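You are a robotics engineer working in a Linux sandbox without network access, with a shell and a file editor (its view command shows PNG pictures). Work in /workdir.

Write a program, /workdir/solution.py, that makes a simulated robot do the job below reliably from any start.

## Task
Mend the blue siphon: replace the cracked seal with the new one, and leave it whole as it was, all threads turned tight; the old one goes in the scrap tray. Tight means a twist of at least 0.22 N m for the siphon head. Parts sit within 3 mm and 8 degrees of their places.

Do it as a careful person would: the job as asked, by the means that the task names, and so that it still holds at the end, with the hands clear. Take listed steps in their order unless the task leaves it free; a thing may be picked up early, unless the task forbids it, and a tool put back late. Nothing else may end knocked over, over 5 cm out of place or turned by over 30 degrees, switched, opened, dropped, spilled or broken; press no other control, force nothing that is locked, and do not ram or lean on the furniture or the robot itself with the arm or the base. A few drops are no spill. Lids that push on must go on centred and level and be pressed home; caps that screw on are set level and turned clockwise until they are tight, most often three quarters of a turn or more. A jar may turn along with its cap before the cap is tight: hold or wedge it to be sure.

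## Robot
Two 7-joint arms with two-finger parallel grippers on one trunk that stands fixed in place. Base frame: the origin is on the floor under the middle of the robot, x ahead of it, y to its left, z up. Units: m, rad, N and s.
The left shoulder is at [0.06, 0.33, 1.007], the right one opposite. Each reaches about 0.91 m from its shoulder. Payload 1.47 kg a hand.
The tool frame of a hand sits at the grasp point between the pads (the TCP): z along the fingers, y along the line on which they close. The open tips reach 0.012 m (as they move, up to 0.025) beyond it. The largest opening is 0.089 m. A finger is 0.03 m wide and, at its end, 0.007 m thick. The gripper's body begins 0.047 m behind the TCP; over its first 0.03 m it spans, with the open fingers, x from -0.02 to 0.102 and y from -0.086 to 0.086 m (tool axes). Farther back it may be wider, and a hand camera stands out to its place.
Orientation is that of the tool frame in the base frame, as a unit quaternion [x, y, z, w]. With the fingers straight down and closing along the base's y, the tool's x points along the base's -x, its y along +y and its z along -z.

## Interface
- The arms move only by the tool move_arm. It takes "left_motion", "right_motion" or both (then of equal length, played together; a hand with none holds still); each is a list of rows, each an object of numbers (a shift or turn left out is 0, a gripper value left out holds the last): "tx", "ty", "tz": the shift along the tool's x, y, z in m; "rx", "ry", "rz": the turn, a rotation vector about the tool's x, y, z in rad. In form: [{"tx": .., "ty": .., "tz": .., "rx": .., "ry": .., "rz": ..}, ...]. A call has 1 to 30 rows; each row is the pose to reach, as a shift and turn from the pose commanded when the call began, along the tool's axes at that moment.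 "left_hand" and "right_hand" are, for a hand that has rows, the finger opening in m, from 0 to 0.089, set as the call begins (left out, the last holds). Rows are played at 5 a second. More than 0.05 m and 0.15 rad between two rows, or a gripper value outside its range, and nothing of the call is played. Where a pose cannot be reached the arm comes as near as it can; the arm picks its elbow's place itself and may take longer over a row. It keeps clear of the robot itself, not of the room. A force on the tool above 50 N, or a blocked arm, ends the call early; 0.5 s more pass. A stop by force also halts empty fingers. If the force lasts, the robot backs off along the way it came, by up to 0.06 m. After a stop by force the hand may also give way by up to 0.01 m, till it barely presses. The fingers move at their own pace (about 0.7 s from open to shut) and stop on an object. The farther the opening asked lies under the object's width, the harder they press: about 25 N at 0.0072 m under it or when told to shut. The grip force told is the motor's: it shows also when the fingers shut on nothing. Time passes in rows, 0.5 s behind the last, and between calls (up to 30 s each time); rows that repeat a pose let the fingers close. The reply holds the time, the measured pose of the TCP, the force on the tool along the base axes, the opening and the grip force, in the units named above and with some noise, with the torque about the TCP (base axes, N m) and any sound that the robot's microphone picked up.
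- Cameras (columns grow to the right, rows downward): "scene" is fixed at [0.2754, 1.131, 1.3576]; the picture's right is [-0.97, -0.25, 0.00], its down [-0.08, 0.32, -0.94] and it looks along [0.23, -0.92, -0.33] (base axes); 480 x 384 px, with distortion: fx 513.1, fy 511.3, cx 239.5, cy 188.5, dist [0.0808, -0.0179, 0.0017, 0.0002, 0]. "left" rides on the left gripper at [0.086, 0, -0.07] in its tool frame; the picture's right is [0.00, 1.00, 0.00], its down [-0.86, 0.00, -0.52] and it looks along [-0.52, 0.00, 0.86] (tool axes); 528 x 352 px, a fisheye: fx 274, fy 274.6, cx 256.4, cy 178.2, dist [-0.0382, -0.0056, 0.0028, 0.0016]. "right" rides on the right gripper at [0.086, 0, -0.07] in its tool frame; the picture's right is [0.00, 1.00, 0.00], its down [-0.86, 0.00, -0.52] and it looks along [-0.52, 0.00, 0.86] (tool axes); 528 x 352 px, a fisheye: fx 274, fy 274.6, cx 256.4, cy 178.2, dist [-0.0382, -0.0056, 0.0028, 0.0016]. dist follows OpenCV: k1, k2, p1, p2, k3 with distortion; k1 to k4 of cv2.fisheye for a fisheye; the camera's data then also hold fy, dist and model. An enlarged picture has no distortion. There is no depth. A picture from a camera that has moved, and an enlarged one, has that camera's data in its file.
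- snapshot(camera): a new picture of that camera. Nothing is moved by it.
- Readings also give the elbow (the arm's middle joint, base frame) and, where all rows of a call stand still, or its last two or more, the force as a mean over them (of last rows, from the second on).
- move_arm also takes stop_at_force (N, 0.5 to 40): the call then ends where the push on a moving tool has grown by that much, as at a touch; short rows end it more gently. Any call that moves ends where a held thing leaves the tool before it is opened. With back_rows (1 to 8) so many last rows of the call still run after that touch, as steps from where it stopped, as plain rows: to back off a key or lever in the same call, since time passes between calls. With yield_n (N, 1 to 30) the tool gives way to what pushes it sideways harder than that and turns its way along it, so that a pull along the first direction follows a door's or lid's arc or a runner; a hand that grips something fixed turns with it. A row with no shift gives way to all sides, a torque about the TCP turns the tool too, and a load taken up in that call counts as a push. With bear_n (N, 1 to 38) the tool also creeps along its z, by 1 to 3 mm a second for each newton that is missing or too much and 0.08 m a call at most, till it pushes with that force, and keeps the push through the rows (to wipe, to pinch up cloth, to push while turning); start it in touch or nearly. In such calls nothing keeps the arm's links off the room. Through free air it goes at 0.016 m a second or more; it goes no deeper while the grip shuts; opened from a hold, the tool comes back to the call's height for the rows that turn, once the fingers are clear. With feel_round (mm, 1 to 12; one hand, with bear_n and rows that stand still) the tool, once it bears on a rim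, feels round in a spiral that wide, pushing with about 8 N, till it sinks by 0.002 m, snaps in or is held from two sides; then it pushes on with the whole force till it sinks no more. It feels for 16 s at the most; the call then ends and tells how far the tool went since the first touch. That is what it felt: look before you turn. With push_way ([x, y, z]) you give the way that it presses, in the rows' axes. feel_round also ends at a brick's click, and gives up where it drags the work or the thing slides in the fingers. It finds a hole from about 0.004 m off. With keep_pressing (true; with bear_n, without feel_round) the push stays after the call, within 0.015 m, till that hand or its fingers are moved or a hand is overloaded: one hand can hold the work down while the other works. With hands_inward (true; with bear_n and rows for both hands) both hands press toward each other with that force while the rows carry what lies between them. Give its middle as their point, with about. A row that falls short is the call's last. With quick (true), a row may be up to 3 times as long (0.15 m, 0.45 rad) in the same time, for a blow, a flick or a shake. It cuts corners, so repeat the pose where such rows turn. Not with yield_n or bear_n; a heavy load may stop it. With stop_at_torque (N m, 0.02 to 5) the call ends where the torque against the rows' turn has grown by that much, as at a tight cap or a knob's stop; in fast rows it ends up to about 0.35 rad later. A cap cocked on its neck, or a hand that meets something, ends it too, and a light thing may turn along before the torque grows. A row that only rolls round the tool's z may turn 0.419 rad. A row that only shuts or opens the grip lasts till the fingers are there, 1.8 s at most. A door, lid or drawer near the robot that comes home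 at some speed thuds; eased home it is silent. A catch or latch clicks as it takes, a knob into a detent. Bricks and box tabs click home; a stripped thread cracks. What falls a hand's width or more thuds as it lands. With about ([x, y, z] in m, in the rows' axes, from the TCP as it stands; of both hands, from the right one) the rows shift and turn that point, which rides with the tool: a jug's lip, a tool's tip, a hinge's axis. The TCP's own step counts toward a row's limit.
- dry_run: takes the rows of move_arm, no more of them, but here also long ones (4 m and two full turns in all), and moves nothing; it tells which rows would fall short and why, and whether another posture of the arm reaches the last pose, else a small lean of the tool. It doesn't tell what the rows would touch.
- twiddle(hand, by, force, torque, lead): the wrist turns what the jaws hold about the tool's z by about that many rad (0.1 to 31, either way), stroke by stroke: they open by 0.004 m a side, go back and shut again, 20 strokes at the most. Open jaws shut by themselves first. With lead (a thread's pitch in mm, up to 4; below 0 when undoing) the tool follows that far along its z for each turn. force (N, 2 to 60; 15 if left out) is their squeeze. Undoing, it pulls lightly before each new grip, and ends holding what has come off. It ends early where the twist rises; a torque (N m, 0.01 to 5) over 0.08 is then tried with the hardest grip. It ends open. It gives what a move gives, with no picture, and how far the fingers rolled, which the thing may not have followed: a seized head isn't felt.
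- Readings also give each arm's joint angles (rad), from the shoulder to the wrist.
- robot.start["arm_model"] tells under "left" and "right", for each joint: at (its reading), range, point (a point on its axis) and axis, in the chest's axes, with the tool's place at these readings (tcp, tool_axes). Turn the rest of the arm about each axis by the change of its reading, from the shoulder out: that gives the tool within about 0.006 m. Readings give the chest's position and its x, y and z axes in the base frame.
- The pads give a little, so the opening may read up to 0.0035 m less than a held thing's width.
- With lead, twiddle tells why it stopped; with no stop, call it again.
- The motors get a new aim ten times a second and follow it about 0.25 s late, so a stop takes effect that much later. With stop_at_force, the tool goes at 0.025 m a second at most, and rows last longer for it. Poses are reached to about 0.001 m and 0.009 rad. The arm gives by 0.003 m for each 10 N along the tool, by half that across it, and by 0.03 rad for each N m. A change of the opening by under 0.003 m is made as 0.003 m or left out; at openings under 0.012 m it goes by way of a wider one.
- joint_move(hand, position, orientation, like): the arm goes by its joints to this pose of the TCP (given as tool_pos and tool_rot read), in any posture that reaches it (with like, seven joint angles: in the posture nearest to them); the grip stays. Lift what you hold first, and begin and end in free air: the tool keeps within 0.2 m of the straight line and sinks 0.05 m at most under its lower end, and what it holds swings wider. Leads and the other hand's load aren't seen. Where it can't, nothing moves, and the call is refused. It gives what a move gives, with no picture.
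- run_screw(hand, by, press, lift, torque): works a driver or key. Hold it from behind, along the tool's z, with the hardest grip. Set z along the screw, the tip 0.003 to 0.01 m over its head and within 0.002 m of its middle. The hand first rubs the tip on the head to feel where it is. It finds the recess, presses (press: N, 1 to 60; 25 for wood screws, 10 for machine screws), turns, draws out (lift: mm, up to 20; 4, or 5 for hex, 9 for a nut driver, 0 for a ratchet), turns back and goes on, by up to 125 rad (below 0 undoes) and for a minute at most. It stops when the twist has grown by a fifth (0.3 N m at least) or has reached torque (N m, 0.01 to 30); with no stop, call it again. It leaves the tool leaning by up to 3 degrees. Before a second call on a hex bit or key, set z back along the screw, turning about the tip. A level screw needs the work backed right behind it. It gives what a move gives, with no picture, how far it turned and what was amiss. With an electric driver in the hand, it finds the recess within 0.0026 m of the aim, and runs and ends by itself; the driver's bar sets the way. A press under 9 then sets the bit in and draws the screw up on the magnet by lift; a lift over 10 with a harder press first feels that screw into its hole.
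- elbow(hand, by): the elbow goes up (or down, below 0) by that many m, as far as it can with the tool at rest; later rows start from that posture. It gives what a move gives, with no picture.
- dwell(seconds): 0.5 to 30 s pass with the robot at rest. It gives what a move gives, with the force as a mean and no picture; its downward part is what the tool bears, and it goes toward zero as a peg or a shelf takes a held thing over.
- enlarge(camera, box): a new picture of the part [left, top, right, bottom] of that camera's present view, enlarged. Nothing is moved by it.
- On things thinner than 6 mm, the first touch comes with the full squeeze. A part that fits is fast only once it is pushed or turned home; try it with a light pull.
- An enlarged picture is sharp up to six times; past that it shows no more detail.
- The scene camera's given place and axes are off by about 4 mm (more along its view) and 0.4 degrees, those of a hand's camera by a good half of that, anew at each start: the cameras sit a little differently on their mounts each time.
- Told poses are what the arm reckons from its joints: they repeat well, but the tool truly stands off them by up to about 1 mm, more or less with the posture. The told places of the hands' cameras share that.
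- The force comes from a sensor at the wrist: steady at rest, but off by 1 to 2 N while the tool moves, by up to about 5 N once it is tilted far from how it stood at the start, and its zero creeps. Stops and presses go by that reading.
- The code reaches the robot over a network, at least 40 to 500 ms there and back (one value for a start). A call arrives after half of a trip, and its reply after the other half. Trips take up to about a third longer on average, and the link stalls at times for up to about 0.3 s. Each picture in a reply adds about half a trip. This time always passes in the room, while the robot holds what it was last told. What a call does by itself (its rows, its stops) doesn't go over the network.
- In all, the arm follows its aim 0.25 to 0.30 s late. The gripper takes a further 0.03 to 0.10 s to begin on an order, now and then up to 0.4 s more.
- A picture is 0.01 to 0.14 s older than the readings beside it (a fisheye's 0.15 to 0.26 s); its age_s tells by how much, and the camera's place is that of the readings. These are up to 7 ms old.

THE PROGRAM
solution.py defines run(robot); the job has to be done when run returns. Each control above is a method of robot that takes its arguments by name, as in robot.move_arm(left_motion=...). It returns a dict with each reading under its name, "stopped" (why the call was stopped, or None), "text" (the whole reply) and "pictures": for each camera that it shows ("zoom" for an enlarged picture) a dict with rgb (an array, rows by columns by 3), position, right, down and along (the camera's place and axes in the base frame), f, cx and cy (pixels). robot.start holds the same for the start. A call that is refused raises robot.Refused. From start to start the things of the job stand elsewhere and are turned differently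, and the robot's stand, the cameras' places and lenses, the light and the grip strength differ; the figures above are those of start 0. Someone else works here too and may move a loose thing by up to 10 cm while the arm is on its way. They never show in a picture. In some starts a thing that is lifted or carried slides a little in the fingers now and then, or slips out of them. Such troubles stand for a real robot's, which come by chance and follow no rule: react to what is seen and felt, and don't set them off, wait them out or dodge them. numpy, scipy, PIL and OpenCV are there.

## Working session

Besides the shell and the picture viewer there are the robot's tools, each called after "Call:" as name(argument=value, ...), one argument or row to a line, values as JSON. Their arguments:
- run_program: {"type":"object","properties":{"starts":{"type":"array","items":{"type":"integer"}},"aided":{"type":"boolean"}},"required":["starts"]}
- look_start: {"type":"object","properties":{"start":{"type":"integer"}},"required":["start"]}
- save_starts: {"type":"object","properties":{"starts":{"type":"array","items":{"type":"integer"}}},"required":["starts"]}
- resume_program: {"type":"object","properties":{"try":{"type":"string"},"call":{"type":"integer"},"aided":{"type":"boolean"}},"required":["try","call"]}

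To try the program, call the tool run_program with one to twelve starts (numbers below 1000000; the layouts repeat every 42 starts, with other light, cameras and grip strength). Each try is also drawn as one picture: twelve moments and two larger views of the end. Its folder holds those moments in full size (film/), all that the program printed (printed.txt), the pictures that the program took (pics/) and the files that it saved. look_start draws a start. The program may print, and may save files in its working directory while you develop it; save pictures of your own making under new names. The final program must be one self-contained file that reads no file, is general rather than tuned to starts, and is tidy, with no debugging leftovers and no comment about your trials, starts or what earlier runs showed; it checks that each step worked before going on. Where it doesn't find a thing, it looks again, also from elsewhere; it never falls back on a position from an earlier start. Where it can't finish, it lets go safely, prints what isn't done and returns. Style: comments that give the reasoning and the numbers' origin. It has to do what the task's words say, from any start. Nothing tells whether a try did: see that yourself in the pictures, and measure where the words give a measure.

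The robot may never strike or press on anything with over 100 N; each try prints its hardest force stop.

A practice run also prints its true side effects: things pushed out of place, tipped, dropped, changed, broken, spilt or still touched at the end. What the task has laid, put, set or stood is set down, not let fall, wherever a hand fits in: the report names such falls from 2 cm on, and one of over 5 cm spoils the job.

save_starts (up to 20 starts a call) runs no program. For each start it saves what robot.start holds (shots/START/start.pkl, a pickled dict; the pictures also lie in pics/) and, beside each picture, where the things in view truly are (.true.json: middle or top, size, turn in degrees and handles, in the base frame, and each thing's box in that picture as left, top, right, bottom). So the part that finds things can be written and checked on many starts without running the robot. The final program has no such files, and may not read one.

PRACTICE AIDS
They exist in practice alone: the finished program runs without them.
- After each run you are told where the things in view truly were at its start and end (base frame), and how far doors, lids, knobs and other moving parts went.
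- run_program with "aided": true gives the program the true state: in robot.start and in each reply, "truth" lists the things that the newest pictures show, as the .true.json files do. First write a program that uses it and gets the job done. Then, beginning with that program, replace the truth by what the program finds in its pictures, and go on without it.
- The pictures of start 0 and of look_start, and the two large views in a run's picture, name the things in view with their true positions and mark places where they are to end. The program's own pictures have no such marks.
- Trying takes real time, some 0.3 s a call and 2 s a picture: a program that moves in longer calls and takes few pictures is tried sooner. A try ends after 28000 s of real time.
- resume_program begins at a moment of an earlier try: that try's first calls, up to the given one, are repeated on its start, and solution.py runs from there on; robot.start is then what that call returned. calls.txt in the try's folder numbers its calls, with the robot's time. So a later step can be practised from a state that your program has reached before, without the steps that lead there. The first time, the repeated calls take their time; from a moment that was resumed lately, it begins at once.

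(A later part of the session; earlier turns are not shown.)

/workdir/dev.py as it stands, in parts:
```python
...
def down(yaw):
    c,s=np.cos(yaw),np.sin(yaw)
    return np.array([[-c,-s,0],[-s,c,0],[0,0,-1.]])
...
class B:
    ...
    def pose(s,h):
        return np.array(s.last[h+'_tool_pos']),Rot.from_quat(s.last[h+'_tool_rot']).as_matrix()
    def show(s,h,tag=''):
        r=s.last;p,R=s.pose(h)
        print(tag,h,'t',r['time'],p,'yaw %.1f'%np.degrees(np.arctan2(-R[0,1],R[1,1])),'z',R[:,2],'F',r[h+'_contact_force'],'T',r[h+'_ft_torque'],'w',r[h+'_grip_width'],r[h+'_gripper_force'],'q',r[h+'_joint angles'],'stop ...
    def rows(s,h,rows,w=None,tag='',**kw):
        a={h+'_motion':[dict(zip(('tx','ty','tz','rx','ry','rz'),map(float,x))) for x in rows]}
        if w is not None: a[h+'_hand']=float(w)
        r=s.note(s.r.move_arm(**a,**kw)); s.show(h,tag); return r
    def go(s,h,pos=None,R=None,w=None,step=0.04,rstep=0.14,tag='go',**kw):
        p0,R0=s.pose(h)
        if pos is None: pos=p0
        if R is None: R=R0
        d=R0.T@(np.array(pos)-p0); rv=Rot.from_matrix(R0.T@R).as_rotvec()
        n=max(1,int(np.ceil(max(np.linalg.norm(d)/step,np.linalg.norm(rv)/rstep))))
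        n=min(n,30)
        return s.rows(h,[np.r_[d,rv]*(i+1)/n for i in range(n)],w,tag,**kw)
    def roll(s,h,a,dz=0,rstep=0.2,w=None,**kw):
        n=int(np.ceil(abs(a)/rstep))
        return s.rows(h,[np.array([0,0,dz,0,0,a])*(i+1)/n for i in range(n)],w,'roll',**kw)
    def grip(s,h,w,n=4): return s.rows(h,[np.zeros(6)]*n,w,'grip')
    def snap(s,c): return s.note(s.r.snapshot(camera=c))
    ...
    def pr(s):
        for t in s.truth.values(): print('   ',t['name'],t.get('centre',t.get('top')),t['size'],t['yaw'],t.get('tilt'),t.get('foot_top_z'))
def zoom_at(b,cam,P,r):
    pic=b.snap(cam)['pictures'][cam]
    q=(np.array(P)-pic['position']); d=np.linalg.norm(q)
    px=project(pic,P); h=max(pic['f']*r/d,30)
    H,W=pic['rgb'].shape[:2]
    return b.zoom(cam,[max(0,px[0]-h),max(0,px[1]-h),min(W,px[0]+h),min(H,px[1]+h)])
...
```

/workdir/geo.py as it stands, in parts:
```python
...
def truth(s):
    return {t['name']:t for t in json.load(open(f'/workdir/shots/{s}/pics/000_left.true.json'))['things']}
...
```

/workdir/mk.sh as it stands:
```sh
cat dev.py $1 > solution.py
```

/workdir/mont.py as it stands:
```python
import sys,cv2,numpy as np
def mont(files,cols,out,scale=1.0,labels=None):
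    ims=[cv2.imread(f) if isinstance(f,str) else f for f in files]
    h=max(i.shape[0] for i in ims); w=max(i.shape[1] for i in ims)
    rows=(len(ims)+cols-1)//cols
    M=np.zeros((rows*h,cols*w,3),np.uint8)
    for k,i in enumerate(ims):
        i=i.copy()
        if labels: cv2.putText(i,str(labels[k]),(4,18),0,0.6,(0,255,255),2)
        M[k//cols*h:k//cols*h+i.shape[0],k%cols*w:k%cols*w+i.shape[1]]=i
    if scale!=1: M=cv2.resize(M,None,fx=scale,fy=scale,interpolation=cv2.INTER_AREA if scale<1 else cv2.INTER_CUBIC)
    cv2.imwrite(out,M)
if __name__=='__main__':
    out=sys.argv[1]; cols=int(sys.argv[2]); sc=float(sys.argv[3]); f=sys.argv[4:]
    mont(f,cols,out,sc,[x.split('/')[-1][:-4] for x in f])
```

```bash
cd /workdir; sed -i 's/,\[k for k in r if not k.startswith((/,[k for k in r if "joints allow" not in k and not k.startswith((/' dev.py; cut -c1-200 runs/006_start5/printed.txt | sed -n 1,56p; cat runs/006_start5/calls.txt | tail -20
```

```text
time: 32.8
left_tool_pos: [0.5125, 0.0658, 0.8831]
left_tool_rot: [0.327, 0.628, -0.326, 0.627]
left_contact_force: [-0.8, -0.2, 3.1]
left_mean force: [-0.78, -0.08, 3.02]
left_ft_torque: [-0.07, 0.03, 0.08]
left_grip_width: 0.0419
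left_gripper_force: 28.3
left_joint angles: [1.871, -2.021, -1.89, 2.224, -3.042, 0.072, -2.217]
left_elbow: [0.184, 0.5599, 0.8651]
right_tool_pos: [0.5147, 0.0622, 0.9422]
right_tool_rot: [-0.553, 0.833, -0.002, 0.0]
right_contact_force: [-1.5, 0.5, 0.3]
right_mean force: [-0.87, 0.19, 0.27]
right_ft_torque: [0.02, 0.02, -0.02]
right_grip_width: 0.0518
right_gripper_force: 27.6
right_joint angles: [1.342, 0.623, -0.864, 1.471, 0.48, 1.269, 2.398]
right_elbow: [0.1441, -0.1449, 1.225]
right joints allow a turn about the tool's z of: [0.873, -5.76]
chest position: [-0.0, -0.0, 1.007]
chest axes: [[1.0, 0.0, 0.0001], [0.0, 1.0, 0.0], [-0.0001, 0.0, 1.0]]
roll right t 33.7 [0.5152 0.0619 0.9423] yaw 72.0 z [ 0.0012 -0.0016 -1.    ] F [-2.3, 0.2, 0.1] T [0.0, 0.06, -0.37] w 0.0518 27.9 q [1.328, 0.618, -0.845, 1.468, 0.469, 1.269, 2.318] stop None ["rig
     L [-0.4, -1.4, 3.5] [-0.04, 0.07, 0.39] [0.5128, 0.0655, 0.8832]
time: 33.7
left_tool_pos: [0.5128, 0.0655, 0.8832]
left_tool_rot: [0.324, 0.63, -0.323, 0.627]
left_contact_force: [-0.4, -1.4, 3.5]
left_ft_torque: [-0.04, 0.07, 0.39]
left_grip_width: 0.0419
left_gripper_force: 28.5
left_joint angles: [1.866, -2.028, -1.892, 2.232, -3.047, 0.086, -2.218]
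left_elbow: [0.1821, 0.56, 0.8631]
right_tool_pos: [0.5152, 0.0619, 0.9423]
right_tool_rot: [-0.588, 0.809, -0.001, 0.0]
right_contact_force: [-2.3, 0.2, 0.1]
right_ft_torque: [0.0, 0.06, -0.37]
right_grip_width: 0.0518
right_gripper_force: 27.9
right_joint angles: [1.328, 0.618, -0.845, 1.468, 0.469, 1.269, 2.318]
right_elbow: [0.1461, -0.1472, 1.2261]
right joints allow a turn about the tool's z of: [0.873, -5.76]
chest position: [-0.0, -0.0, 1.007]
chest axes: [[1.0, 0.0, 0.0001], [0.0, 1.0, 0.0], [-0.0001, 0.0, 1.0]]
roll right t 34.5 [0.5153 0.062  0.9424] yaw 78.2 z [-0.0003 -0.0028 -1.    ] F [-2.7, 0.2, 0.4] T [0.0, -0.01, -0.31] w 0.0518 27.7 q [1.314, 0.609, -0.824, 1.47, 0.454, 1.264, 2.218] stop None ["rig
     L [-0.3, -1.2, 3.3] [-0.04, 0.08, 0.36] [0.5129, 0.0655, 0.8832]
roll right t 36.0 [0.5151 0.0622 0.9426] yaw 101.4 z [ 0.0015 -0.0013 -1.    ] F [-1.6, 0.2, -0.4] T [0.02, -0.04, -0.03] w 0.0518 28.5 q [1.285, 0.586, -0.771, 1.477, 0.417, 1.248, 1.836] stop None [
     L [-0.6, -0.6, 3.3] [-0.02, 0.02, 0.14] [0.5126, 0.0658, 0.8831]
roll right t 37.4 [0.5152 0.0623 0.9427] yaw 124.6 z [ 0.0045 -0.0001 -1.    ] F [0.1, 0.2, -0.1] T [0.06, -0.02, -0.03] w 0.0518 28.1 q [1.23, 0.559, -0.691, 1.48, 0.365, 1.232, 1.463] stop None ["ri
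     L [-0.6, -0.9, 3.1] [0.0, -0.02, 0.34] [0.5126, 0.0658, 0.8831]
roll right t 38.9 [0.5154 0.0624 0.9429] yaw 147.4 z [ 0.0038 -0.0011 -1.    ] F [0.3, 0.0, -0.1] T [0.06, 0.02, -0.04] w 0.0518 28.4 q [1.175, 0.536, -0.611, 1.484, 0.316, 1.218, 1.093] stop None ["r
     L [-1.2, -0.1, 3.4] [0.01, 0.08, 0.14] [0.5126, 0.0658, 0.8831]
roll right t 40.3 [0.5154 0.0625 0.9429] yaw 170.1 z [ 0.0042  0.0016 -1.    ] F [0.4, -0.1, -2.2] T [0.09, -0.06, 0.05] w 0.0518 27.4 q [1.143, 0.525, -0.567, 1.484, 0.291, 1.213, 0.709] stop None ["
     L [-0.5, 0.2, 2.9] [-0.1, -0.06, -0.18] [0.5125, 0.0657, 0.8831]
roll right t 41.7 [0.5154 0.0627 0.9431] yaw -166.9 z [ 0.0037  0.0024 -1.    ] F [0.1, 0.3, -0.2] T [0.05, -0.04, -0.02] w 0.0518 28.2 q [1.086, 0.508, -0.487, 1.485, 0.248, 1.206, 0.333] stop None [
     L [-0.4, -1.1, 2.9] [-0.1, 0.0, 0.34] [0.5125, 0.0657, 0.8831]
15 26.7 s snapshot
16 26.8 s enlarge
17 31.0 s move_arm
18 32.8 s move_arm
19 33.7 s move_arm
20 34.5 s move_arm
21 36.0 s move_arm
22 37.4 s move_arm
23 38.9 s move_arm
24 40.3 s move_arm
25 41.7 s move_arm
26 43.4 s move_arm
27 44.9 s move_arm
28 46.3 s move_arm
29 47.7 s move_arm
30 49.2 s move_arm
31 50.6 s move_arm
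32 52.1 s move_arm
33 52.1 s snapshot
34 52.3 s enlarge
```

```bash
cd /workdir; cat > e3.py <<'E'
def run(robot):
    b=B(robot)
    for k in range(4):
        p,R=b.pose('right')
        b.grip('right',0.075)
        b.rows('right',[[0,0,-0.02*i,0,0,0] for i in (1,2,3)])
        b.roll('right',np.pi,rstep=0.4)
        b.rows('right',[[0,0,0.02*i,0,0,0] for i in (1,2,3)])
        b.grip('right',0.03)
        for i in range(8):
            fz=b.last['right_contact_force'][2]
            dz=-np.clip((fz+4.0)*0.0003+0.00019,-0.001,0.002)
            r=b.roll('right',-np.pi/8,dz=dz,rstep=0.1)
            if r['right_tool_pos'][2]>0.957: break
        b.snap('scene'); print(b.truth['siphon head'])
        if r['right_tool_pos'][2]>0.957: break
    zoom_at(b,'scene',[0.515,0.063,0.92],0.08)
E
sh mk.sh e3.py
```

```text
(no output)
```

Call:
resume_program(
  try="006_start5",
  call=32,
  aided=true,
)

```text
start 5: the program ran to its end; ended at 132 s after 57 calls; force stops 0; side effects: ss bottle is still touched; ss head is still touched; picture: runs/007_start5/film.png
truly, at the start (base frame, m): siphon flask middle [0.515, 0.063, 0.829], turned -113.0 degrees; new seal middle [0.661, -0.113, 0.753], turned -63.0 degrees; siphon head middle [0.515, 0.063, 0.938], turned -113.0 degrees; scrap top [0.658, 0.035, 0.744], turned 66.0 degrees
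truly, at the end (base frame, m): siphon flask middle [0.515, 0.063, 0.829], turned -115.0 degrees; new seal middle [0.661, -0.113, 0.753], turned -63.0 degrees; siphon head middle [0.515, 0.063, 0.946], turned 148.0 degrees; scrap top [0.658, 0.035, 0.744], turned 66.0 degrees; scrap tray middle [0.658, 0.035, 0.754], turned 66.0 degrees; spares dish middle [0.661, -0.113, 0.746], turned -63.0 degrees; grate bar middle [0.52, -0.33, 0.757], turned 0.0 degrees; grate bar middle [0.484, -0.33, 0.757], turned 0.0 degrees; grate bar middle [0.556, -0.33, 0.757], turned 0.0 degrees; grate bar middle [0.592, -0.33, 0.757], turned 0.0 degrees; bar rest middle [0.61, -0.33, 0.746], turned -90.0 degrees; grate bar middle [0.628, -0.33, 0.757], turned 0.0 degrees; grate bar middle [0.664, -0.33, 0.757], turned 0.0 degrees
 'size': [0.117, 0.052, 0.07], 'yaw': -9.0, 'tilt': 0, 'foot_top_z': [0.91, 0.98]}
grip right t 115.3 [0.5155 0.0626 0.9538] yaw -6.4 z [ 0.  0. -1.] F [0.0, 0.1, 0.4] T [-0.02, 0.0, 0.0] w 0.0752 0.2 q [0.625, 0.461, 0.112, 1.464, -0.052, 1.218, -2.286] stop None []
 right t 116.6 [0.5152 0.0618 1.0153] yaw -6.4 z [ 0.  0. -1.] F [0.2, -0.1, 0.0] T [0.02, 0.02, 0.0] w 0.0752 0.1 q [0.621, 0.447, 0.122, 1.311, -0.054, 1.386, -2.288] stop None []
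roll right t 118.8 [0.5155 0.0622 1.0154] yaw 173.5 z [ 0. -0. -1.] F [0.5, 0.3, 0.2] T [-0.04, 0.06, -0.01] w 0.0752 0.1 q [0.942, 0.466, -0.319, 1.302, 0.143, 1.396, 0.742] stop None []
 right t 120.0 [0.5156 0.0619 0.9556] yaw 173.8 z [-0.0001 -0.002  -1.    ] F [0.0, 0.0, 0.2] T [0.0, -0.01, 0.0] w 0.0752 0.2 q [0.946, 0.475, -0.305, 1.459, 0.145, 1.23, 0.731] stop None []
grip right t 121.9 [0.5156 0.0622 0.9558] yaw 173.8 z [ 0. -0. -1.] F [0.6, 1.0, 0.6] T [0.03, 0.09, 0.04] w 0.0486 28.3 q [0.946, 0.475, -0.305, 1.459, 0.145, 1.23, 0.731] stop None []
roll right t 123.3 [0.5155 0.0623 0.956 ] yaw -163.9 z [ 0.  0. -1.] F [0.1, 0.3, -2.6] T [0.05, 0.03, -0.02] w 0.0486 28.0 q [0.894, 0.468, -0.237, 1.459, 0.112, 1.227, 0.363] stop None []
roll right t 124.8 [0.5154 0.0625 0.9562] yaw -141.5 z [ 0.  0. -1.] F [0.1, 0.6, -5.0] T [0.09, -0.08, -0.04] w 0.0486 27.6 q [0.841, 0.464, -0.169, 1.459, 0.079, 1.225, -0.01] stop None []
roll right t 126.2 [0.5155 0.0627 0.9564] yaw -119.1 z [ 0.  0. -1.] F [-0.5, -0.1, -4.8] T [0.06, -0.03, -0.05] w 0.0486 27.5 q [0.827, 0.463, -0.152, 1.457, 0.072, 1.227, -0.396] stop None []
roll right t 127.7 [0.5155 0.0627 0.9566] yaw -96.3 z [ 0.  0. -1.] F [-1.0, 0.4, -2.6] T [-0.01, 0.0, -0.05] w 0.0486 28.0 q [0.775, 0.459, -0.082, 1.457, 0.04, 1.225, -0.771] stop None []
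roll right t 129.1 [0.5153 0.0627 0.9567] yaw -73.7 z [ 0.  0. -1.] F [-0.2, -0.1, -4.6] T [0.07, -0.01, -0.04] w 0.0486 28.0 q [0.724, 0.457, -0.016, 1.459, 0.007, 1.225, -1.147] stop None []
roll right t 130.5 [0.5151 0.0626 0.9569] yaw -51.2 z [ 0.  0. -1.] F [-0.1, -0.1, -4.8] T [0.03, -0.03, -0.01] w 0.0486 27.8 q [0.672, 0.459, 0.052, 1.457, -0.024, 1.225, -1.52] stop None []
roll right t 132.0 [0.5151 0.0625 0.9571] yaw -29.0 z [ 0.  0. -1.] F [-0.4, -0.2, -4.7] T [0.05, 0.02, -0.03] w 0.0486 27.8 q [0.621, 0.461, 0.119, 1.457, -0.056, 1.227, -1.892] stop None []
{'name': 'siphon head', 'centre': [0.515, 0.063, 0.946], 'size': [0.117, 0.052, 0.07], 'yaw': 148.0, 'tilt': 0, 'foot_top_z': [0.911, 0.981]}
```

```bash
cd /workdir; cut -c1-150 runs/007_start5/printed.txt; tail -3 runs/007_start5/calls.txt
```

```text
grip right t 53.7 [0.5161 0.0622 0.9449] yaw -6.5 z [ 0.0059 -0.0023 -1.    ] F [-0.2, -0.2, -0.2] T [0.03, -0.03, 0.0] w 0.0752 0.0 q [0.752, 0.464, 
 right t 54.9 [0.5153 0.0619 1.0047] yaw -6.5 z [ 0.0038 -0.0042 -1.    ] F [0.3, -0.1, -0.4] T [0.02, 0.04, 0.0] w 0.0752 0.1 q [0.742, 0.443, -0.038
roll right t 57.2 [0.5154 0.0615 1.0049] yaw 173.5 z [ 0. -0. -1.] F [0.0, -0.4, 0.2] T [0.06, 0.0, 0.0] w 0.0752 0.1 q [1.084, 0.492, -0.517, 1.335, 
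 right t 58.4 [0.5162 0.0622 0.9446] yaw 173.6 z [ 0. -0. -1.] F [0.1, 0.0, 0.0] T [0.01, 0.01, 0.0] w 0.0752 0.1 q [1.087, 0.513, -0.494, 1.475, 0.25
grip right t 60.1 [0.5162 0.0624 0.9449] yaw 173.6 z [ 0.0001  0.002  -1.    ] F [0.5, 1.3, 0.5] T [0.05, 0.0, 0.01] w 0.0518 27.8 q [1.087, 0.511, -0
roll right t 61.5 [0.5156 0.0623 0.9451] yaw -164.0 z [ 0.0017  0.0023 -1.    ] F [1.3, 2.2, -1.6] T [0.05, -0.08, -0.04] w 0.0518 27.7 q [1.033, 0.49
roll right t 63.0 [0.5154 0.0626 0.9453] yaw -141.6 z [ 0.0012  0.0025 -1.    ] F [0.9, 1.6, -4.3] T [0.03, -0.06, -0.02] w 0.0518 27.7 q [1.014, 0.49
roll right t 64.4 [0.5152 0.0627 0.9455] yaw -119.1 z [-0.0003  0.0045 -1.    ] F [0.0, 2.4, -4.5] T [0.07, 0.0, -0.04] w 0.0518 27.9 q [0.958, 0.482,
roll right t 65.8 [0.515  0.0629 0.9458] yaw -96.2 z [-0.0013  0.0015 -1.    ] F [-0.7, 3.1, -4.6] T [0.08, -0.01, -0.05] w 0.0518 28.0 q [0.901, 0.47
roll right t 67.3 [0.5146 0.0628 0.946 ] yaw -73.6 z [ 0.0008  0.0044 -1.    ] F [-0.5, 3.0, -4.5] T [0.07, 0.24, -0.05] w 0.0518 27.5 q [0.848, 0.466
roll right t 68.8 [0.5148 0.0631 0.9462] yaw -51.3 z [-0.0009 -0.0018 -1.    ] F [-2.2, 1.0, -2.9] T [0.02, 0.04, -0.02] w 0.0518 27.5 q [0.794, 0.466
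roll right t 70.2 [0.5148 0.0628 0.9464] yaw -29.2 z [-0.0024 -0.0014 -1.    ] F [-2.4, 1.2, -3.6] T [0.1, 0.06, -0.05] w 0.0518 28.3 q [0.773, 0.466,
roll right t 71.8 [0.5148 0.0625 0.9465] yaw -6.4 z [ 0.0019 -0.0021 -1.    ] F [-2.5, 1.0, -4.0] T [0.1, 0.03, -0.05] w 0.0518 28.5 q [0.719, 0.463, 
{'name': 'siphon head', 'centre': [0.516, 0.062, 0.942], 'size': [0.117, 0.052, 0.07], 'yaw': -8.0, 'tilt': 0, 'foot_top_z': [0.907, 0.977]}
grip right t 74.6 [0.5144 0.0625 0.9464] yaw -6.4 z [ 0.0019 -0.0021 -1.    ] F [-0.1, -0.1, 0.2] T [0.02, -0.02, 0.0] w 0.0752 0.1 q [0.719, 0.461, -
 right t 75.9 [0.5153 0.0621 1.0081] yaw -6.4 z [ 0.0019 -0.0021 -1.    ] F [0.4, -0.3, 0.1] T [0.05, 0.06, 0.0] w 0.0752 0.2 q [0.709, 0.447, 0.005, 
roll right t 78.1 [0.5159 0.0626 1.0083] yaw 173.3 z [ 0.002  -0.0001 -1.    ] F [0.1, -0.3, 0.3] T [0.04, 0.01, 0.0] w 0.0752 0.2 q [1.016, 0.478, -0
 right t 79.4 [0.5157 0.0621 0.9487] yaw 173.7 z [ 0.002  -0.0001 -1.    ] F [0.0, -0.5, 0.1] T [0.07, 0.0, 0.0] w 0.0752 0.0 q [1.054, 0.499, -0.449,
grip right t 81.2 [0.5158 0.0622 0.9497] yaw 173.7 z [ 0.004  -0.0002 -1.    ] F [1.0, 1.0, 2.5] T [0.03, 0.01, -0.02] w 0.0486 27.8 q [1.054, 0.499, 
roll right t 82.7 [0.5158 0.0626 0.9499] yaw -164.0 z [ 0.004   0.0006 -1.    ] F [0.8, 0.8, 0.4] T [0.03, 0.0, -0.05] w 0.0486 28.7 q [1.0, 0.487, -0
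roll right t 84.1 [0.5152 0.0627 0.9502] yaw -141.5 z [ 0.0031  0.0032 -1.    ] F [2.2, 2.6, -3.2] T [0.08, -0.08, -0.05] w 0.0486 27.8 q [0.948, 0.47
roll right t 85.5 [0.5154 0.0631 0.9504] yaw -118.7 z [-0.001   0.0017 -1.    ] F [-0.7, 1.6, -4.3] T [0.06, -0.05, -0.03] w 0.0486 27.8 q [0.89, 0.47
roll right t 87.0 [0.5155 0.063  0.9506] yaw -96.6 z [-0.0027  0.003  -1.    ] F [-1.9, 2.0, -4.5] T [0.03, 0.01, -0.04] w 0.0486 28.2 q [0.873, 0.471
roll right t 88.4 [0.5148 0.063  0.9508] yaw -73.9 z [-0.0016  0.0012 -1.    ] F [-2.0, 1.2, -3.1] T [0.04, 0.05, -0.04] w 0.0486 27.8 q [0.819, 0.466
roll right t 89.9 [0.5146 0.0627 0.951 ] yaw -51.6 z [-0.0009  0.0027 -1.    ] F [-2.3, 1.8, -5.1] T [0.05, 0.01, -0.04] w 0.0486 28.1 q [0.764, 0.461
roll right t 91.3 [0.5147 0.0626 0.9513] yaw -28.7 z [-0.0024 -0.0014 -1.    ] F [-2.4, 1.4, -4.8] T [0.08, 0.04, -0.06] w 0.0486 28.1 q [0.71, 0.461,
roll right t 92.8 [0.515  0.0624 0.9514] yaw -6.3 z [ 0.  0. -1.] F [-2.8, 0.6, -3.4] T [0.12, 0.07, -0.05] w 0.0486 27.8 q [0.658, 0.461, 0.068, 1.47
{'name': 'siphon head', 'centre': [0.516, 0.063, 0.944], 'size': [0.117, 0.052, 0.07], 'yaw': 171.0, 'tilt': 0, 'foot_top_z': [0.908, 0.979]}
grip right t 94.9 [0.5147 0.0624 0.9513] yaw -6.3 z [ 0.  0. -1.] F [0.1, -0.2, 0.1] T [0.02, 0.02, 0.01] w 0.0752 0.1 q [0.658, 0.459, 0.07, 1.473, -
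 right t 96.2 [0.5153 0.0618 1.0122] yaw -6.3 z [ 0.  0. -1.] F [-0.1, -0.1, -0.3] T [0.01, -0.01, 0.0] w 0.0752 0.0 q [0.653, 0.447, 0.08, 1.319, -0.
roll right t 98.4 [0.5152 0.0631 1.0131] yaw 173.5 z [ 0.0039 -0.0022 -1.    ] F [-0.2, 0.0, 0.1] T [0.01, -0.02, -0.01] w 0.0752 0.1 q [0.974, 0.469,
 right t 99.7 [0.5155 0.0621 0.9533] yaw 173.6 z [ 0.004  -0.0002 -1.    ] F [0.4, 0.1, 0.4] T [-0.01, 0.04, -0.01] w 0.0752 0.0 q [0.977, 0.48, -0.34
grip right t 101.5 [0.5153 0.0624 0.9526] yaw 173.6 z [ 0.0019 -0.0021 -1.    ] F [-2.6, 0.0, 0.5] T [0.02, 0.05, -0.02] w 0.0486 28.4 q [0.976, 0.482
roll right t 102.9 [0.5153 0.0623 0.9528] yaw -164.1 z [ 0.0023 -0.0017 -1.    ] F [-1.0, 0.7, -0.9] T [0.07, -0.04, -0.05] w 0.0486 27.8 q [0.923, 0.
roll right t 104.4 [0.5154 0.0624 0.953 ] yaw -141.6 z [ 0.  0. -1.] F [-1.0, 0.3, -3.3] T [0.06, -0.03, -0.05] w 0.0486 28.5 q [0.906, 0.471, -0.253,
roll right t 105.8 [0.5153 0.0625 0.9531] yaw -119.1 z [ 0.0007  0.0027 -1.    ] F [-0.4, 0.5, -6.6] T [0.06, -0.03, -0.05] w 0.0486 27.7 q [0.853, 0.
roll right t 107.3 [0.5154 0.0627 0.9533] yaw -96.6 z [ 0.  0. -1.] F [-1.0, -0.1, -4.3] T [0.06, -0.02, -0.04] w 0.0486 27.8 q [0.799, 0.463, -0.115,
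roll right t 108.8 [0.5155 0.0627 0.9535] yaw -73.9 z [-0.0016  0.0012 -1.    ] F [-1.4, 0.6, -4.0] T [-0.02, 0.11, -0.05] w 0.0486 27.8 q [0.745, 0.4
roll right t 110.2 [0.5151 0.0627 0.9536] yaw -51.4 z [ 0.0009  0.0018 -1.    ] F [-1.3, -0.1, -3.7] T [0.06, 0.15, -0.02] w 0.0486 27.6 q [0.695, 0.4
roll right t 111.7 [0.5156 0.0624 0.9537] yaw -29.1 z [ 0.0005  0.0019 -1.    ] F [-1.1, -0.3, -3.9] T [0.08, 0.02, -0.02] w 0.0486 28.0 q [0.679, 0.4
roll right t 113.2 [0.5155 0.0624 0.9539] yaw -6.4 z [ 0.0001  0.002  -1.    ] F [-0.6, -0.1, -3.7] T [0.02, -0.03, -0.03] w 0.0486 27.6 q [0.625, 0.4
{'name': 'siphon head', 'centre': [0.516, 0.063, 0.945], 'size': [0.117, 0.052, 0.07], 'yaw': -9.0, 'tilt': 0, 'foot_top_z': [0.91, 0.98]}
grip right t 115.3 [0.5155 0.0626 0.9538] yaw -6.4 z [ 0.  0. -1.] F [0.0, 0.1, 0.4] T [-0.02, 0.0, 0.0] w 0.0752 0.2 q [0.625, 0.461, 0.112, 1.464, -
 right t 116.6 [0.5152 0.0618 1.0153] yaw -6.4 z [ 0.  0. -1.] F [0.2, -0.1, 0.0] T [0.02, 0.02, 0.0] w 0.0752 0.1 q [0.621, 0.447, 0.122, 1.311, -0.0
roll right t 118.8 [0.5155 0.0622 1.0154] yaw 173.5 z [ 0. -0. -1.] F [0.5, 0.3, 0.2] T [-0.04, 0.06, -0.01] w 0.0752 0.1 q [0.942, 0.466, -0.319, 1.3
 right t 120.0 [0.5156 0.0619 0.9556] yaw 173.8 z [-0.0001 -0.002  -1.    ] F [0.0, 0.0, 0.2] T [0.0, -0.01, 0.0] w 0.0752 0.2 q [0.946, 0.475, -0.305
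grip right t 121.9 [0.5156 0.0622 0.9558] yaw 173.8 z [ 0. -0. -1.] F [0.6, 1.0, 0.6] T [0.03, 0.09, 0.04] w 0.0486 28.3 q [0.946, 0.475, -0.305, 1.45
roll right t 123.3 [0.5155 0.0623 0.956 ] yaw -163.9 z [ 0.  0. -1.] F [0.1, 0.3, -2.6] T [0.05, 0.03, -0.02] w 0.0486 28.0 q [0.894, 0.468, -0.237, 1
roll right t 124.8 [0.5154 0.0625 0.9562] yaw -141.5 z [ 0.  0. -1.] F [0.1, 0.6, -5.0] T [0.09, -0.08, -0.04] w 0.0486 27.6 q [0.841, 0.464, -0.169, 
roll right t 126.2 [0.5155 0.0627 0.9564] yaw -119.1 z [ 0.  0. -1.] F [-0.5, -0.1, -4.8] T [0.06, -0.03, -0.05] w 0.0486 27.5 q [0.827, 0.463, -0.152
roll right t 127.7 [0.5155 0.0627 0.9566] yaw -96.3 z [ 0.  0. -1.] F [-1.0, 0.4, -2.6] T [-0.01, 0.0, -0.05] w 0.0486 28.0 q [0.775, 0.459, -0.082, 1
roll right t 129.1 [0.5153 0.0627 0.9567] yaw -73.7 z [ 0.  0. -1.] F [-0.2, -0.1, -4.6] T [0.07, -0.01, -0.04] w 0.0486 28.0 q [0.724, 0.457, -0.016,
roll right t 130.5 [0.5151 0.0626 0.9569] yaw -51.2 z [ 0.  0. -1.] F [-0.1, -0.1, -4.8] T [0.03, -0.03, -0.01] w 0.0486 27.8 q [0.672, 0.459, 0.052, 
roll right t 132.0 [0.5151 0.0625 0.9571] yaw -29.0 z [ 0.  0. -1.] F [-0.4, -0.2, -4.7] T [0.05, 0.02, -0.03] w 0.0486 27.8 q [0.621, 0.461, 0.119, 1
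{'name': 'siphon head', 'centre': [0.515, 0.063, 0.946], 'size': [0.117, 0.052, 0.07], 'yaw': 148.0, 'tilt': 0, 'foot_top_z': [0.911, 0.981]}
87 132.1 s snapshot
88 132.2 s snapshot
89 132.3 s enlarge
```

```bash
cd /workdir; cat > e3.py <<'E'
def run(robot):
    b=B(robot)
    b.roll('right',-np.pi/8,dz=-0.0002,rstep=0.1)
    for k in range(6):
        p,R=b.pose('right')
        b.grip('right',0.075)
        b.rows('right',[[0,0,-0.02*i,0,0,0] for i in (1,2,3)])
        b.roll('right',np.pi,rstep=0.4)
        b.rows('right',[[0,0,0.0208*i,0,0,0] for i in (1,2,3)])
        r=b.grip('right',0.03); z0=r['right_tool_pos'][2]
        for i in range(8):
            fz=b.last['right_contact_force'][2]
            dz=-np.clip((fz+4.0)*0.0003+0.00019,-0.001,0.002)
            r=b.roll('right',-np.pi/8,dz=dz,rstep=0.1)
            if r['right_tool_pos'][2]>z0+0.003: break
        b.snap('scene'); print(b.truth['siphon head'])
        if r['right_tool_pos'][2]>z0+0.003: break
    zoom_at(b,'scene',[0.515,0.063,0.92],0.08)
E
sh mk.sh e3.py
```

```text
(no output)
```

Call:
resume_program(
  try="007_start5",
  call=86,
  aided=true,
)

```text
start 5: the program ran to its end; ended at 150 s after 14 calls; force stops 0; side effects: ss bottle is still touched; ss head is still touched; picture: runs/008_start5/film.png
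truly, at the start (base frame, m): siphon flask middle [0.515, 0.063, 0.829], turned -113.0 degrees; new seal middle [0.661, -0.113, 0.753], turned -63.0 degrees; siphon head middle [0.515, 0.063, 0.938], turned -113.0 degrees; scrap top [0.658, 0.035, 0.744], turned 66.0 degrees
truly, at the end (base frame, m): siphon flask middle [0.515, 0.063, 0.829], turned -115.0 degrees; new seal middle [0.661, -0.113, 0.753], turned -63.0 degrees; siphon head middle [0.516, 0.062, 0.95], turned -77.0 degrees; scrap top [0.658, 0.035, 0.744], turned 66.0 degrees; scrap tray middle [0.658, 0.035, 0.754], turned 66.0 degrees; spares dish middle [0.661, -0.113, 0.746], turned -63.0 degrees; grate bar middle [0.52, -0.33, 0.757], turned 0.0 degrees; grate bar middle [0.484, -0.33, 0.757], turned 0.0 degrees; grate bar middle [0.556, -0.33, 0.757], turned 0.0 degrees; grate bar middle [0.592, -0.33, 0.757], turned 0.0 degrees; bar rest middle [0.61, -0.33, 0.746], turned -90.0 degrees; grate bar middle [0.628, -0.33, 0.757], turned 0.0 degrees; grate bar middle [0.664, -0.33, 0.757], turned 0.0 degrees
roll right t 133.4 [0.5153 0.0625 0.9574] yaw -6.4 z [ 0.  0. -1.] F [-0.8, -0.1, -4.6] T [0.05, -0.09, -0.04] w 0.0486 28.0 q [0.569, 0.464, 0.185, 1.457, -0.087, 1.229, -2.265] stop None []
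grip right t 136.1 [0.5153 0.0625 0.9573] yaw -6.5 z [ 0.  0. -1.] F [0.1, -0.5, 0.1] T [0.07, 0.02, -0.01] w 0.0752 0.1 q [0.569, 0.464, 0.185, 1.456, -0.087, 1.23, -2.264] stop None []
 right t 137.3 [0.5156 0.0617 1.0187] yaw -6.5 z [ 0.  0. -1.] F [0.1, 0.0, 0.0] T [0.0, 0.02, -0.02] w 0.0752 0.1 q [0.569, 0.452, 0.195, 1.297, -0.086, 1.4, -2.269] stop None []
roll right t 139.6 [0.5154 0.0626 1.0187] yaw 173.3 z [ 0.0002  0.004  -1.    ] F [0.3, -0.2, 0.3] T [0.03, 0.04, -0.01] w 0.0752 0.1 q [0.895, 0.457, -0.257, 1.297, 0.117, 1.4, 0.759] stop None []
 right t 140.8 [0.5154 0.0624 0.957 ] yaw 173.8 z [ 0.0002  0.004  -1.    ] F [0.0, 0.1, 0.4] T [-0.01, 0.0, -0.01] w 0.0752 0.0 q [0.899, 0.466, -0.244, 1.461, 0.119, 1.227, 0.749] stop None []
grip right t 142.7 [0.5155 0.0622 0.9568] yaw 173.8 z [ 0.0002  0.004  -1.    ] F [-0.1, 0.4, 0.7] T [0.04, 0.02, 0.01] w 0.0486 27.8 q [0.897, 0.466, -0.244, 1.461, 0.119, 1.227, 0.747] stop None []
roll right t 144.1 [0.5154 0.0623 0.957 ] yaw -163.9 z [ 0.0034  0.0045 -1.    ] F [0.6, 0.3, -2.8] T [0.08, -0.07, -0.05] w 0.0486 28.2 q [0.848, 0.459, -0.178, 1.466, 0.084, 1.22, 0.379] stop None []
roll right t 145.6 [0.5155 0.0624 0.9572] yaw -141.5 z [ 0.0006  0.0044 -1.    ] F [0.1, 0.1, -4.5] T [0.05, -0.03, -0.04] w 0.0486 27.9 q [0.796, 0.457, -0.112, 1.463, 0.056, 1.222, 0.007] stop None []
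roll right t 147.0 [0.5154 0.0626 0.9574] yaw -119.0 z [-0.0003  0.0045 -1.    ] F [-0.2, 0.0, -3.4] T [0.11, 0.26, -0.03] w 0.0486 27.9 q [0.745, 0.456, -0.045, 1.463, 0.024, 1.222, -0.368] stop None []
roll right t 148.4 [0.5156 0.0623 0.9586] yaw -96.5 z [ 0.0043  0.0012 -1.    ] F [0.4, 0.0, -1.1] T [0.0, 0.07, -0.01] w 0.0486 28.3 q [0.698, 0.454, 0.019, 1.461, -0.01, 1.223, -0.74] stop None []
roll right t 149.9 [0.5155 0.0621 0.9601] yaw -73.9 z [ 0.0056  0.0008 -1.    ] F [0.1, 0.2, -1.1] T [-0.01, 0.03, -0.01] w 0.0486 27.7 q [0.646, 0.454, 0.084, 1.459, -0.04, 1.227, -1.117] stop None []
{'name': 'siphon head', 'centre': [0.516, 0.061, 0.95], 'size': [0.117, 0.052, 0.07], 'yaw': -77.0, 'tilt': 0, 'foot_top_z': [0.915, 0.985]}
```

```bash
cd /workdir; cut -c1-130 runs/008_start5/printed.txt; tail -8 runs/008_start5/calls.txt
```

```text
roll right t 133.4 [0.5153 0.0625 0.9574] yaw -6.4 z [ 0.  0. -1.] F [-0.8, -0.1, -4.6] T [0.05, -0.09, -0.04] w 0.0486 28.0 q [0.
grip right t 136.1 [0.5153 0.0625 0.9573] yaw -6.5 z [ 0.  0. -1.] F [0.1, -0.5, 0.1] T [0.07, 0.02, -0.01] w 0.0752 0.1 q [0.569,
 right t 137.3 [0.5156 0.0617 1.0187] yaw -6.5 z [ 0.  0. -1.] F [0.1, 0.0, 0.0] T [0.0, 0.02, -0.02] w 0.0752 0.1 q [0.569, 0.452
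roll right t 139.6 [0.5154 0.0626 1.0187] yaw 173.3 z [ 0.0002  0.004  -1.    ] F [0.3, -0.2, 0.3] T [0.03, 0.04, -0.01] w 0.0752 
 right t 140.8 [0.5154 0.0624 0.957 ] yaw 173.8 z [ 0.0002  0.004  -1.    ] F [0.0, 0.1, 0.4] T [-0.01, 0.0, -0.01] w 0.0752 0.0 q
grip right t 142.7 [0.5155 0.0622 0.9568] yaw 173.8 z [ 0.0002  0.004  -1.    ] F [-0.1, 0.4, 0.7] T [0.04, 0.02, 0.01] w 0.0486 2
roll right t 144.1 [0.5154 0.0623 0.957 ] yaw -163.9 z [ 0.0034  0.0045 -1.    ] F [0.6, 0.3, -2.8] T [0.08, -0.07, -0.05] w 0.048
roll right t 145.6 [0.5155 0.0624 0.9572] yaw -141.5 z [ 0.0006  0.0044 -1.    ] F [0.1, 0.1, -4.5] T [0.05, -0.03, -0.04] w 0.048
roll right t 147.0 [0.5154 0.0626 0.9574] yaw -119.0 z [-0.0003  0.0045 -1.    ] F [-0.2, 0.0, -3.4] T [0.11, 0.26, -0.03] w 0.048
roll right t 148.4 [0.5156 0.0623 0.9586] yaw -96.5 z [ 0.0043  0.0012 -1.    ] F [0.4, 0.0, -1.1] T [0.0, 0.07, -0.01] w 0.0486 2
roll right t 149.9 [0.5155 0.0621 0.9601] yaw -73.9 z [ 0.0056  0.0008 -1.    ] F [0.1, 0.2, -1.1] T [-0.01, 0.03, -0.01] w 0.0486
{'name': 'siphon head', 'centre': [0.516, 0.061, 0.95], 'size': [0.117, 0.052, 0.07], 'yaw': -77.0, 'tilt': 0, 'foot_top_z': [0.91
93 144.1 s move_arm
94 145.6 s move_arm
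95 147.0 s move_arm
96 148.4 s move_arm
97 149.9 s move_arm
98 150.0 s snapshot
99 150.1 s snapshot
100 150.2 s enlarge
```

```bash
cd /workdir; cat > e4.py <<'E'
def run(robot):
    b=B(robot)
    F=np.array([0.5153,0.0625,0])
    b.rows('right',[[0,0,-0.005*i,0,0,0] for i in range(1,15)],stop_at_force=6)
    zoom_at(b,'scene',F+[0,0,0.96],0.06); zoom_at(b,'right',F+[0,0,0.93],0.04)
    P=np.array([0.49,-0.12,0])
    R=down(np.radians(-90))
    b.go('right',P+[0,0,1.03],R)
    b.go('right',P+[0,0,0.80],R)
    b.go('right',P+[0,0,0.775],R,step=0.002,stop_at_force=3)
    b.grip('right',0.075)
    b.go('right',P+[0,0,1.03],R)
    zoom_at(b,'scene',P+[0,0,0.77],0.08)
    zoom_at(b,'scene',F+[0,0,0.93],0.04)
    for yaw in (-90,-180):
        R=down(np.radians(yaw))
        b.go('right',F+[0,0,0.985],R) if yaw!=-90 else (b.go('right',F+[0,0,1.03],R),b.go('right',F+[0,0,0.985],R))
        zoom_at(b,'right',F+[0,0,0.93],0.03)
    b.pr()
E
sh mk.sh e4.py
```

```text
(no output)
```

Call:
resume_program(
  try="008_start5",
  call=97,
  aided=true,
)

```text
start 5: the program ran to its end; ended at 173 s after 21 calls; force stops 0; side effects: ss bottle is still touched; picture: runs/009_start5/film.png
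truly, at the start (base frame, m): siphon flask middle [0.515, 0.063, 0.829], turned -113.0 degrees; new seal middle [0.661, -0.113, 0.753], turned -63.0 degrees; siphon head middle [0.515, 0.063, 0.938], turned -113.0 degrees; scrap top [0.658, 0.035, 0.744], turned 66.0 degrees
truly, at the end (base frame, m): siphon flask middle [0.515, 0.062, 0.829], turned -116.0 degrees; new seal middle [0.661, -0.113, 0.753], turned -63.0 degrees; brass valve middle [0.515, 0.062, 0.935], turned -116.0 degrees; siphon head middle [0.49, -0.12, 0.775], turned -94.0 degrees; cracked seal middle [0.515, 0.062, 0.92], turned -116.0 degrees; scrap top [0.658, 0.035, 0.744], turned 66.0 degrees; scrap tray middle [0.658, 0.035, 0.754], turned 66.0 degrees; spares dish middle [0.661, -0.113, 0.746], turned -63.0 degrees; grate bar middle [0.52, -0.33, 0.757], turned 0.0 degrees; grate bar middle [0.484, -0.33, 0.757], turned 0.0 degrees; grate bar middle [0.556, -0.33, 0.757], turned 0.0 degrees; grate bar middle [0.592, -0.33, 0.757], turned 0.0 degrees; bar rest middle [0.61, -0.33, 0.746], turned -90.0 degrees; grate bar middle [0.628, -0.33, 0.757], turned 0.0 degrees; grate bar middle [0.664, -0.33, 0.757], turned 0.0 degrees
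 -0.1197  1.03  ] yaw -89.8 z [-0.0042 -0.0014 -1.    ] F [0.0, -0.1, -0.8] T [0.0, -0.01, 0.0] w 0.0486 27.7 q [0.466, 0.003, -0.01, 1.855, 0.0, 1.288, -1.119] stop None []
go right t 158.2 [ 0.4904 -0.1203  0.7999] yaw -89.8 z [-0.0028 -0.     -1.    ] F [0.0, 0.0, -0.8] T [-0.01, -0.01, -0.01] w 0.0486 27.9 q [0.531, 0.293, -0.079, 2.199, 0.038, 0.654, -1.147] stop None []
go right t 160.8 [ 0.4905 -0.1195  0.7855] yaw -90.4 z [ 0.0028 -0.0028 -1.    ] F [0.1, -0.1, 0.7] T [0.02, 0.0, 0.0] w 0.0486 27.8 q [0.532, 0.325, -0.077, 2.208, 0.035, 0.609, -1.131] stop stopped in row 10 (right hand): the force on the tool changed by as much as was asked; the commanded pose now lies on the row's line, as far along as the tool got []
grip right t 162.5 [ 0.4905 -0.1195  0.7856] yaw -90.4 z [ 0.0028 -0.0028 -1.    ] F [0.0, -0.1, 0.4] T [0.01, 0.0, 0.0] w 0.0752 0.0 q [0.532, 0.325, -0.077, 2.208, 0.035, 0.609, -1.133] stop None []
go right t 164.5 [ 0.4894 -0.1213  1.0299] yaw -89.9 z [-0.      0.0028 -1.    ] F [0.4, 0.0, 0.1] T [0.01, 0.05, -0.01] w 0.0752 0.1 q [0.511, -0.005, -0.058, 1.866, 0.0, 1.281, -1.121] stop None []
go right t 167.4 [0.515  0.062  1.0303] yaw -89.9 z [-0.      0.0028 -1.    ] F [0.1, -0.1, 0.1] T [0.01, 0.02, -0.01] w 0.0752 0.1 q [0.663, 0.45, 0.066, 1.262, -0.028, 1.431, -0.845] stop None []
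go right t 168.5 [0.5155 0.0621 0.9855] yaw -89.9 z [ 0.  0. -1.] F [0.0, 0.0, 0.4] T [0.0, 0.0, 0.0] w 0.0752 0.0 q [0.656, 0.45, 0.072, 1.389, -0.031, 1.304, -0.843] stop None []
go right t 172.6 [0.5145 0.0635 0.9835] yaw -179.9 z [ 0.    -0.002 -1.   ] F [0.2, -0.2, 0.0] T [0.03, 0.03, -0.01] w 0.0752 0.1 q [0.853, 0.456, -0.185, 1.393, 0.084, 1.302, 0.663] stop None []
    siphon flask [0.515, 0.062, 0.829] [0.088, 0.088, 0.178] -116.0 0 [0.74, 0.918]
    new seal [0.661, -0.113, 0.753] [0.034, 0.034, 0.018] -63.0 0 [0.744, 0.762]
    siphon head [0.49, -0.12, 0.775] [0.117, 0.052, 0.07] -94.0 0 [0.74, 0.81]
    scrap [0.658, 0.035, 0.744] [0.094, 0.094] 66.0 None None
    scrap tray [0.658, 0.035, 0.754] [0.1, 0.1, 0.028] 66.0 0 [0.74, 0.768]
    spares dish [0.661, -0.113, 0.746] [0.085, 0.085, 0.012] -63.0 0 [0.74, 0.752]
    grate bar [0.664, -0.33, 0.757] [0.016, 0.19, 0.021] 0.0 0 [0.747, 0.768]
    bar rest [0.61, -0.33, 0.746] [0.148, 0.3, 0.012] -90.0 0 [0.74, 0.752]
    brass valve [0.515, 0.062, 0.935] [0.021, 0.021, 0.025] -116.0 0 [0.923, 0.948]
    cracked seal [0.515, 0.062, 0.92] [0.034, 0.034, 0.018] -116.0 0 [0.911, 0.929]
```

```bash
cd /workdir; cut -c1-190 runs/009_start5/printed.txt; tail -3 runs/009_start5/calls.txt; python3 mont.py my/a.png 3 1 $(ls runs/009_start5/pics/*zoom.png | tail -n 6)
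```

```text
 right t 153.3 [0.5157 0.0623 1.0302] yaw -74.0 z [ 0.0056  0.0008 -1.    ] F [0.0, -0.2, -1.0] T [0.04, 0.0, -0.01] w 0.0486 28.0 q [0.646, 0.449, 0.093, 1.265, -0.042, 1.424, -1.115] stop 
go right t 156.2 [ 0.4902 -0.1197  1.03  ] yaw -89.8 z [-0.0042 -0.0014 -1.    ] F [0.0, -0.1, -0.8] T [0.0, -0.01, 0.0] w 0.0486 27.7 q [0.466, 0.003, -0.01, 1.855, 0.0, 1.288, -1.119] stop
go right t 158.2 [ 0.4904 -0.1203  0.7999] yaw -89.8 z [-0.0028 -0.     -1.    ] F [0.0, 0.0, -0.8] T [-0.01, -0.01, -0.01] w 0.0486 27.9 q [0.531, 0.293, -0.079, 2.199, 0.038, 0.654, -1.147
go right t 160.8 [ 0.4905 -0.1195  0.7855] yaw -90.4 z [ 0.0028 -0.0028 -1.    ] F [0.1, -0.1, 0.7] T [0.02, 0.0, 0.0] w 0.0486 27.8 q [0.532, 0.325, -0.077, 2.208, 0.035, 0.609, -1.131] sto
grip right t 162.5 [ 0.4905 -0.1195  0.7856] yaw -90.4 z [ 0.0028 -0.0028 -1.    ] F [0.0, -0.1, 0.4] T [0.01, 0.0, 0.0] w 0.0752 0.0 q [0.532, 0.325, -0.077, 2.208, 0.035, 0.609, -1.133] st
go right t 164.5 [ 0.4894 -0.1213  1.0299] yaw -89.9 z [-0.      0.0028 -1.    ] F [0.4, 0.0, 0.1] T [0.01, 0.05, -0.01] w 0.0752 0.1 q [0.511, -0.005, -0.058, 1.866, 0.0, 1.281, -1.121] sto
go right t 167.4 [0.515  0.062  1.0303] yaw -89.9 z [-0.      0.0028 -1.    ] F [0.1, -0.1, 0.1] T [0.01, 0.02, -0.01] w 0.0752 0.1 q [0.663, 0.45, 0.066, 1.262, -0.028, 1.431, -0.845] stop 
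go right t 168.5 [0.5155 0.0621 0.9855] yaw -89.9 z [ 0.  0. -1.] F [0.0, 0.0, 0.4] T [0.0, 0.0, 0.0] w 0.0752 0.0 q [0.656, 0.45, 0.072, 1.389, -0.031, 1.304, -0.843] stop None []
go right t 172.6 [0.5145 0.0635 0.9835] yaw -179.9 z [ 0.    -0.002 -1.   ] F [0.2, -0.2, 0.0] T [0.03, 0.03, -0.01] w 0.0752 0.1 q [0.853, 0.456, -0.185, 1.393, 0.084, 1.302, 0.663] stop No
    siphon flask [0.515, 0.062, 0.829] [0.088, 0.088, 0.178] -116.0 0 [0.74, 0.918]
    new seal [0.661, -0.113, 0.753] [0.034, 0.034, 0.018] -63.0 0 [0.744, 0.762]
    siphon head [0.49, -0.12, 0.775] [0.117, 0.052, 0.07] -94.0 0 [0.74, 0.81]
    scrap [0.658, 0.035, 0.744] [0.094, 0.094] 66.0 None None
    scrap tray [0.658, 0.035, 0.754] [0.1, 0.1, 0.028] 66.0 0 [0.74, 0.768]
    spares dish [0.661, -0.113, 0.746] [0.085, 0.085, 0.012] -63.0 0 [0.74, 0.752]
    grate bar [0.664, -0.33, 0.757] [0.016, 0.19, 0.021] 0.0 0 [0.747, 0.768]
    bar rest [0.61, -0.33, 0.746] [0.148, 0.3, 0.012] -90.0 0 [0.74, 0.752]
    brass valve [0.515, 0.062, 0.935] [0.021, 0.021, 0.025] -116.0 0 [0.923, 0.948]
    cracked seal [0.515, 0.062, 0.92] [0.034, 0.034, 0.018] -116.0 0 [0.911, 0.929]
116 172.6 s move_arm
117 172.6 s snapshot
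118 172.7 s enlarge
```

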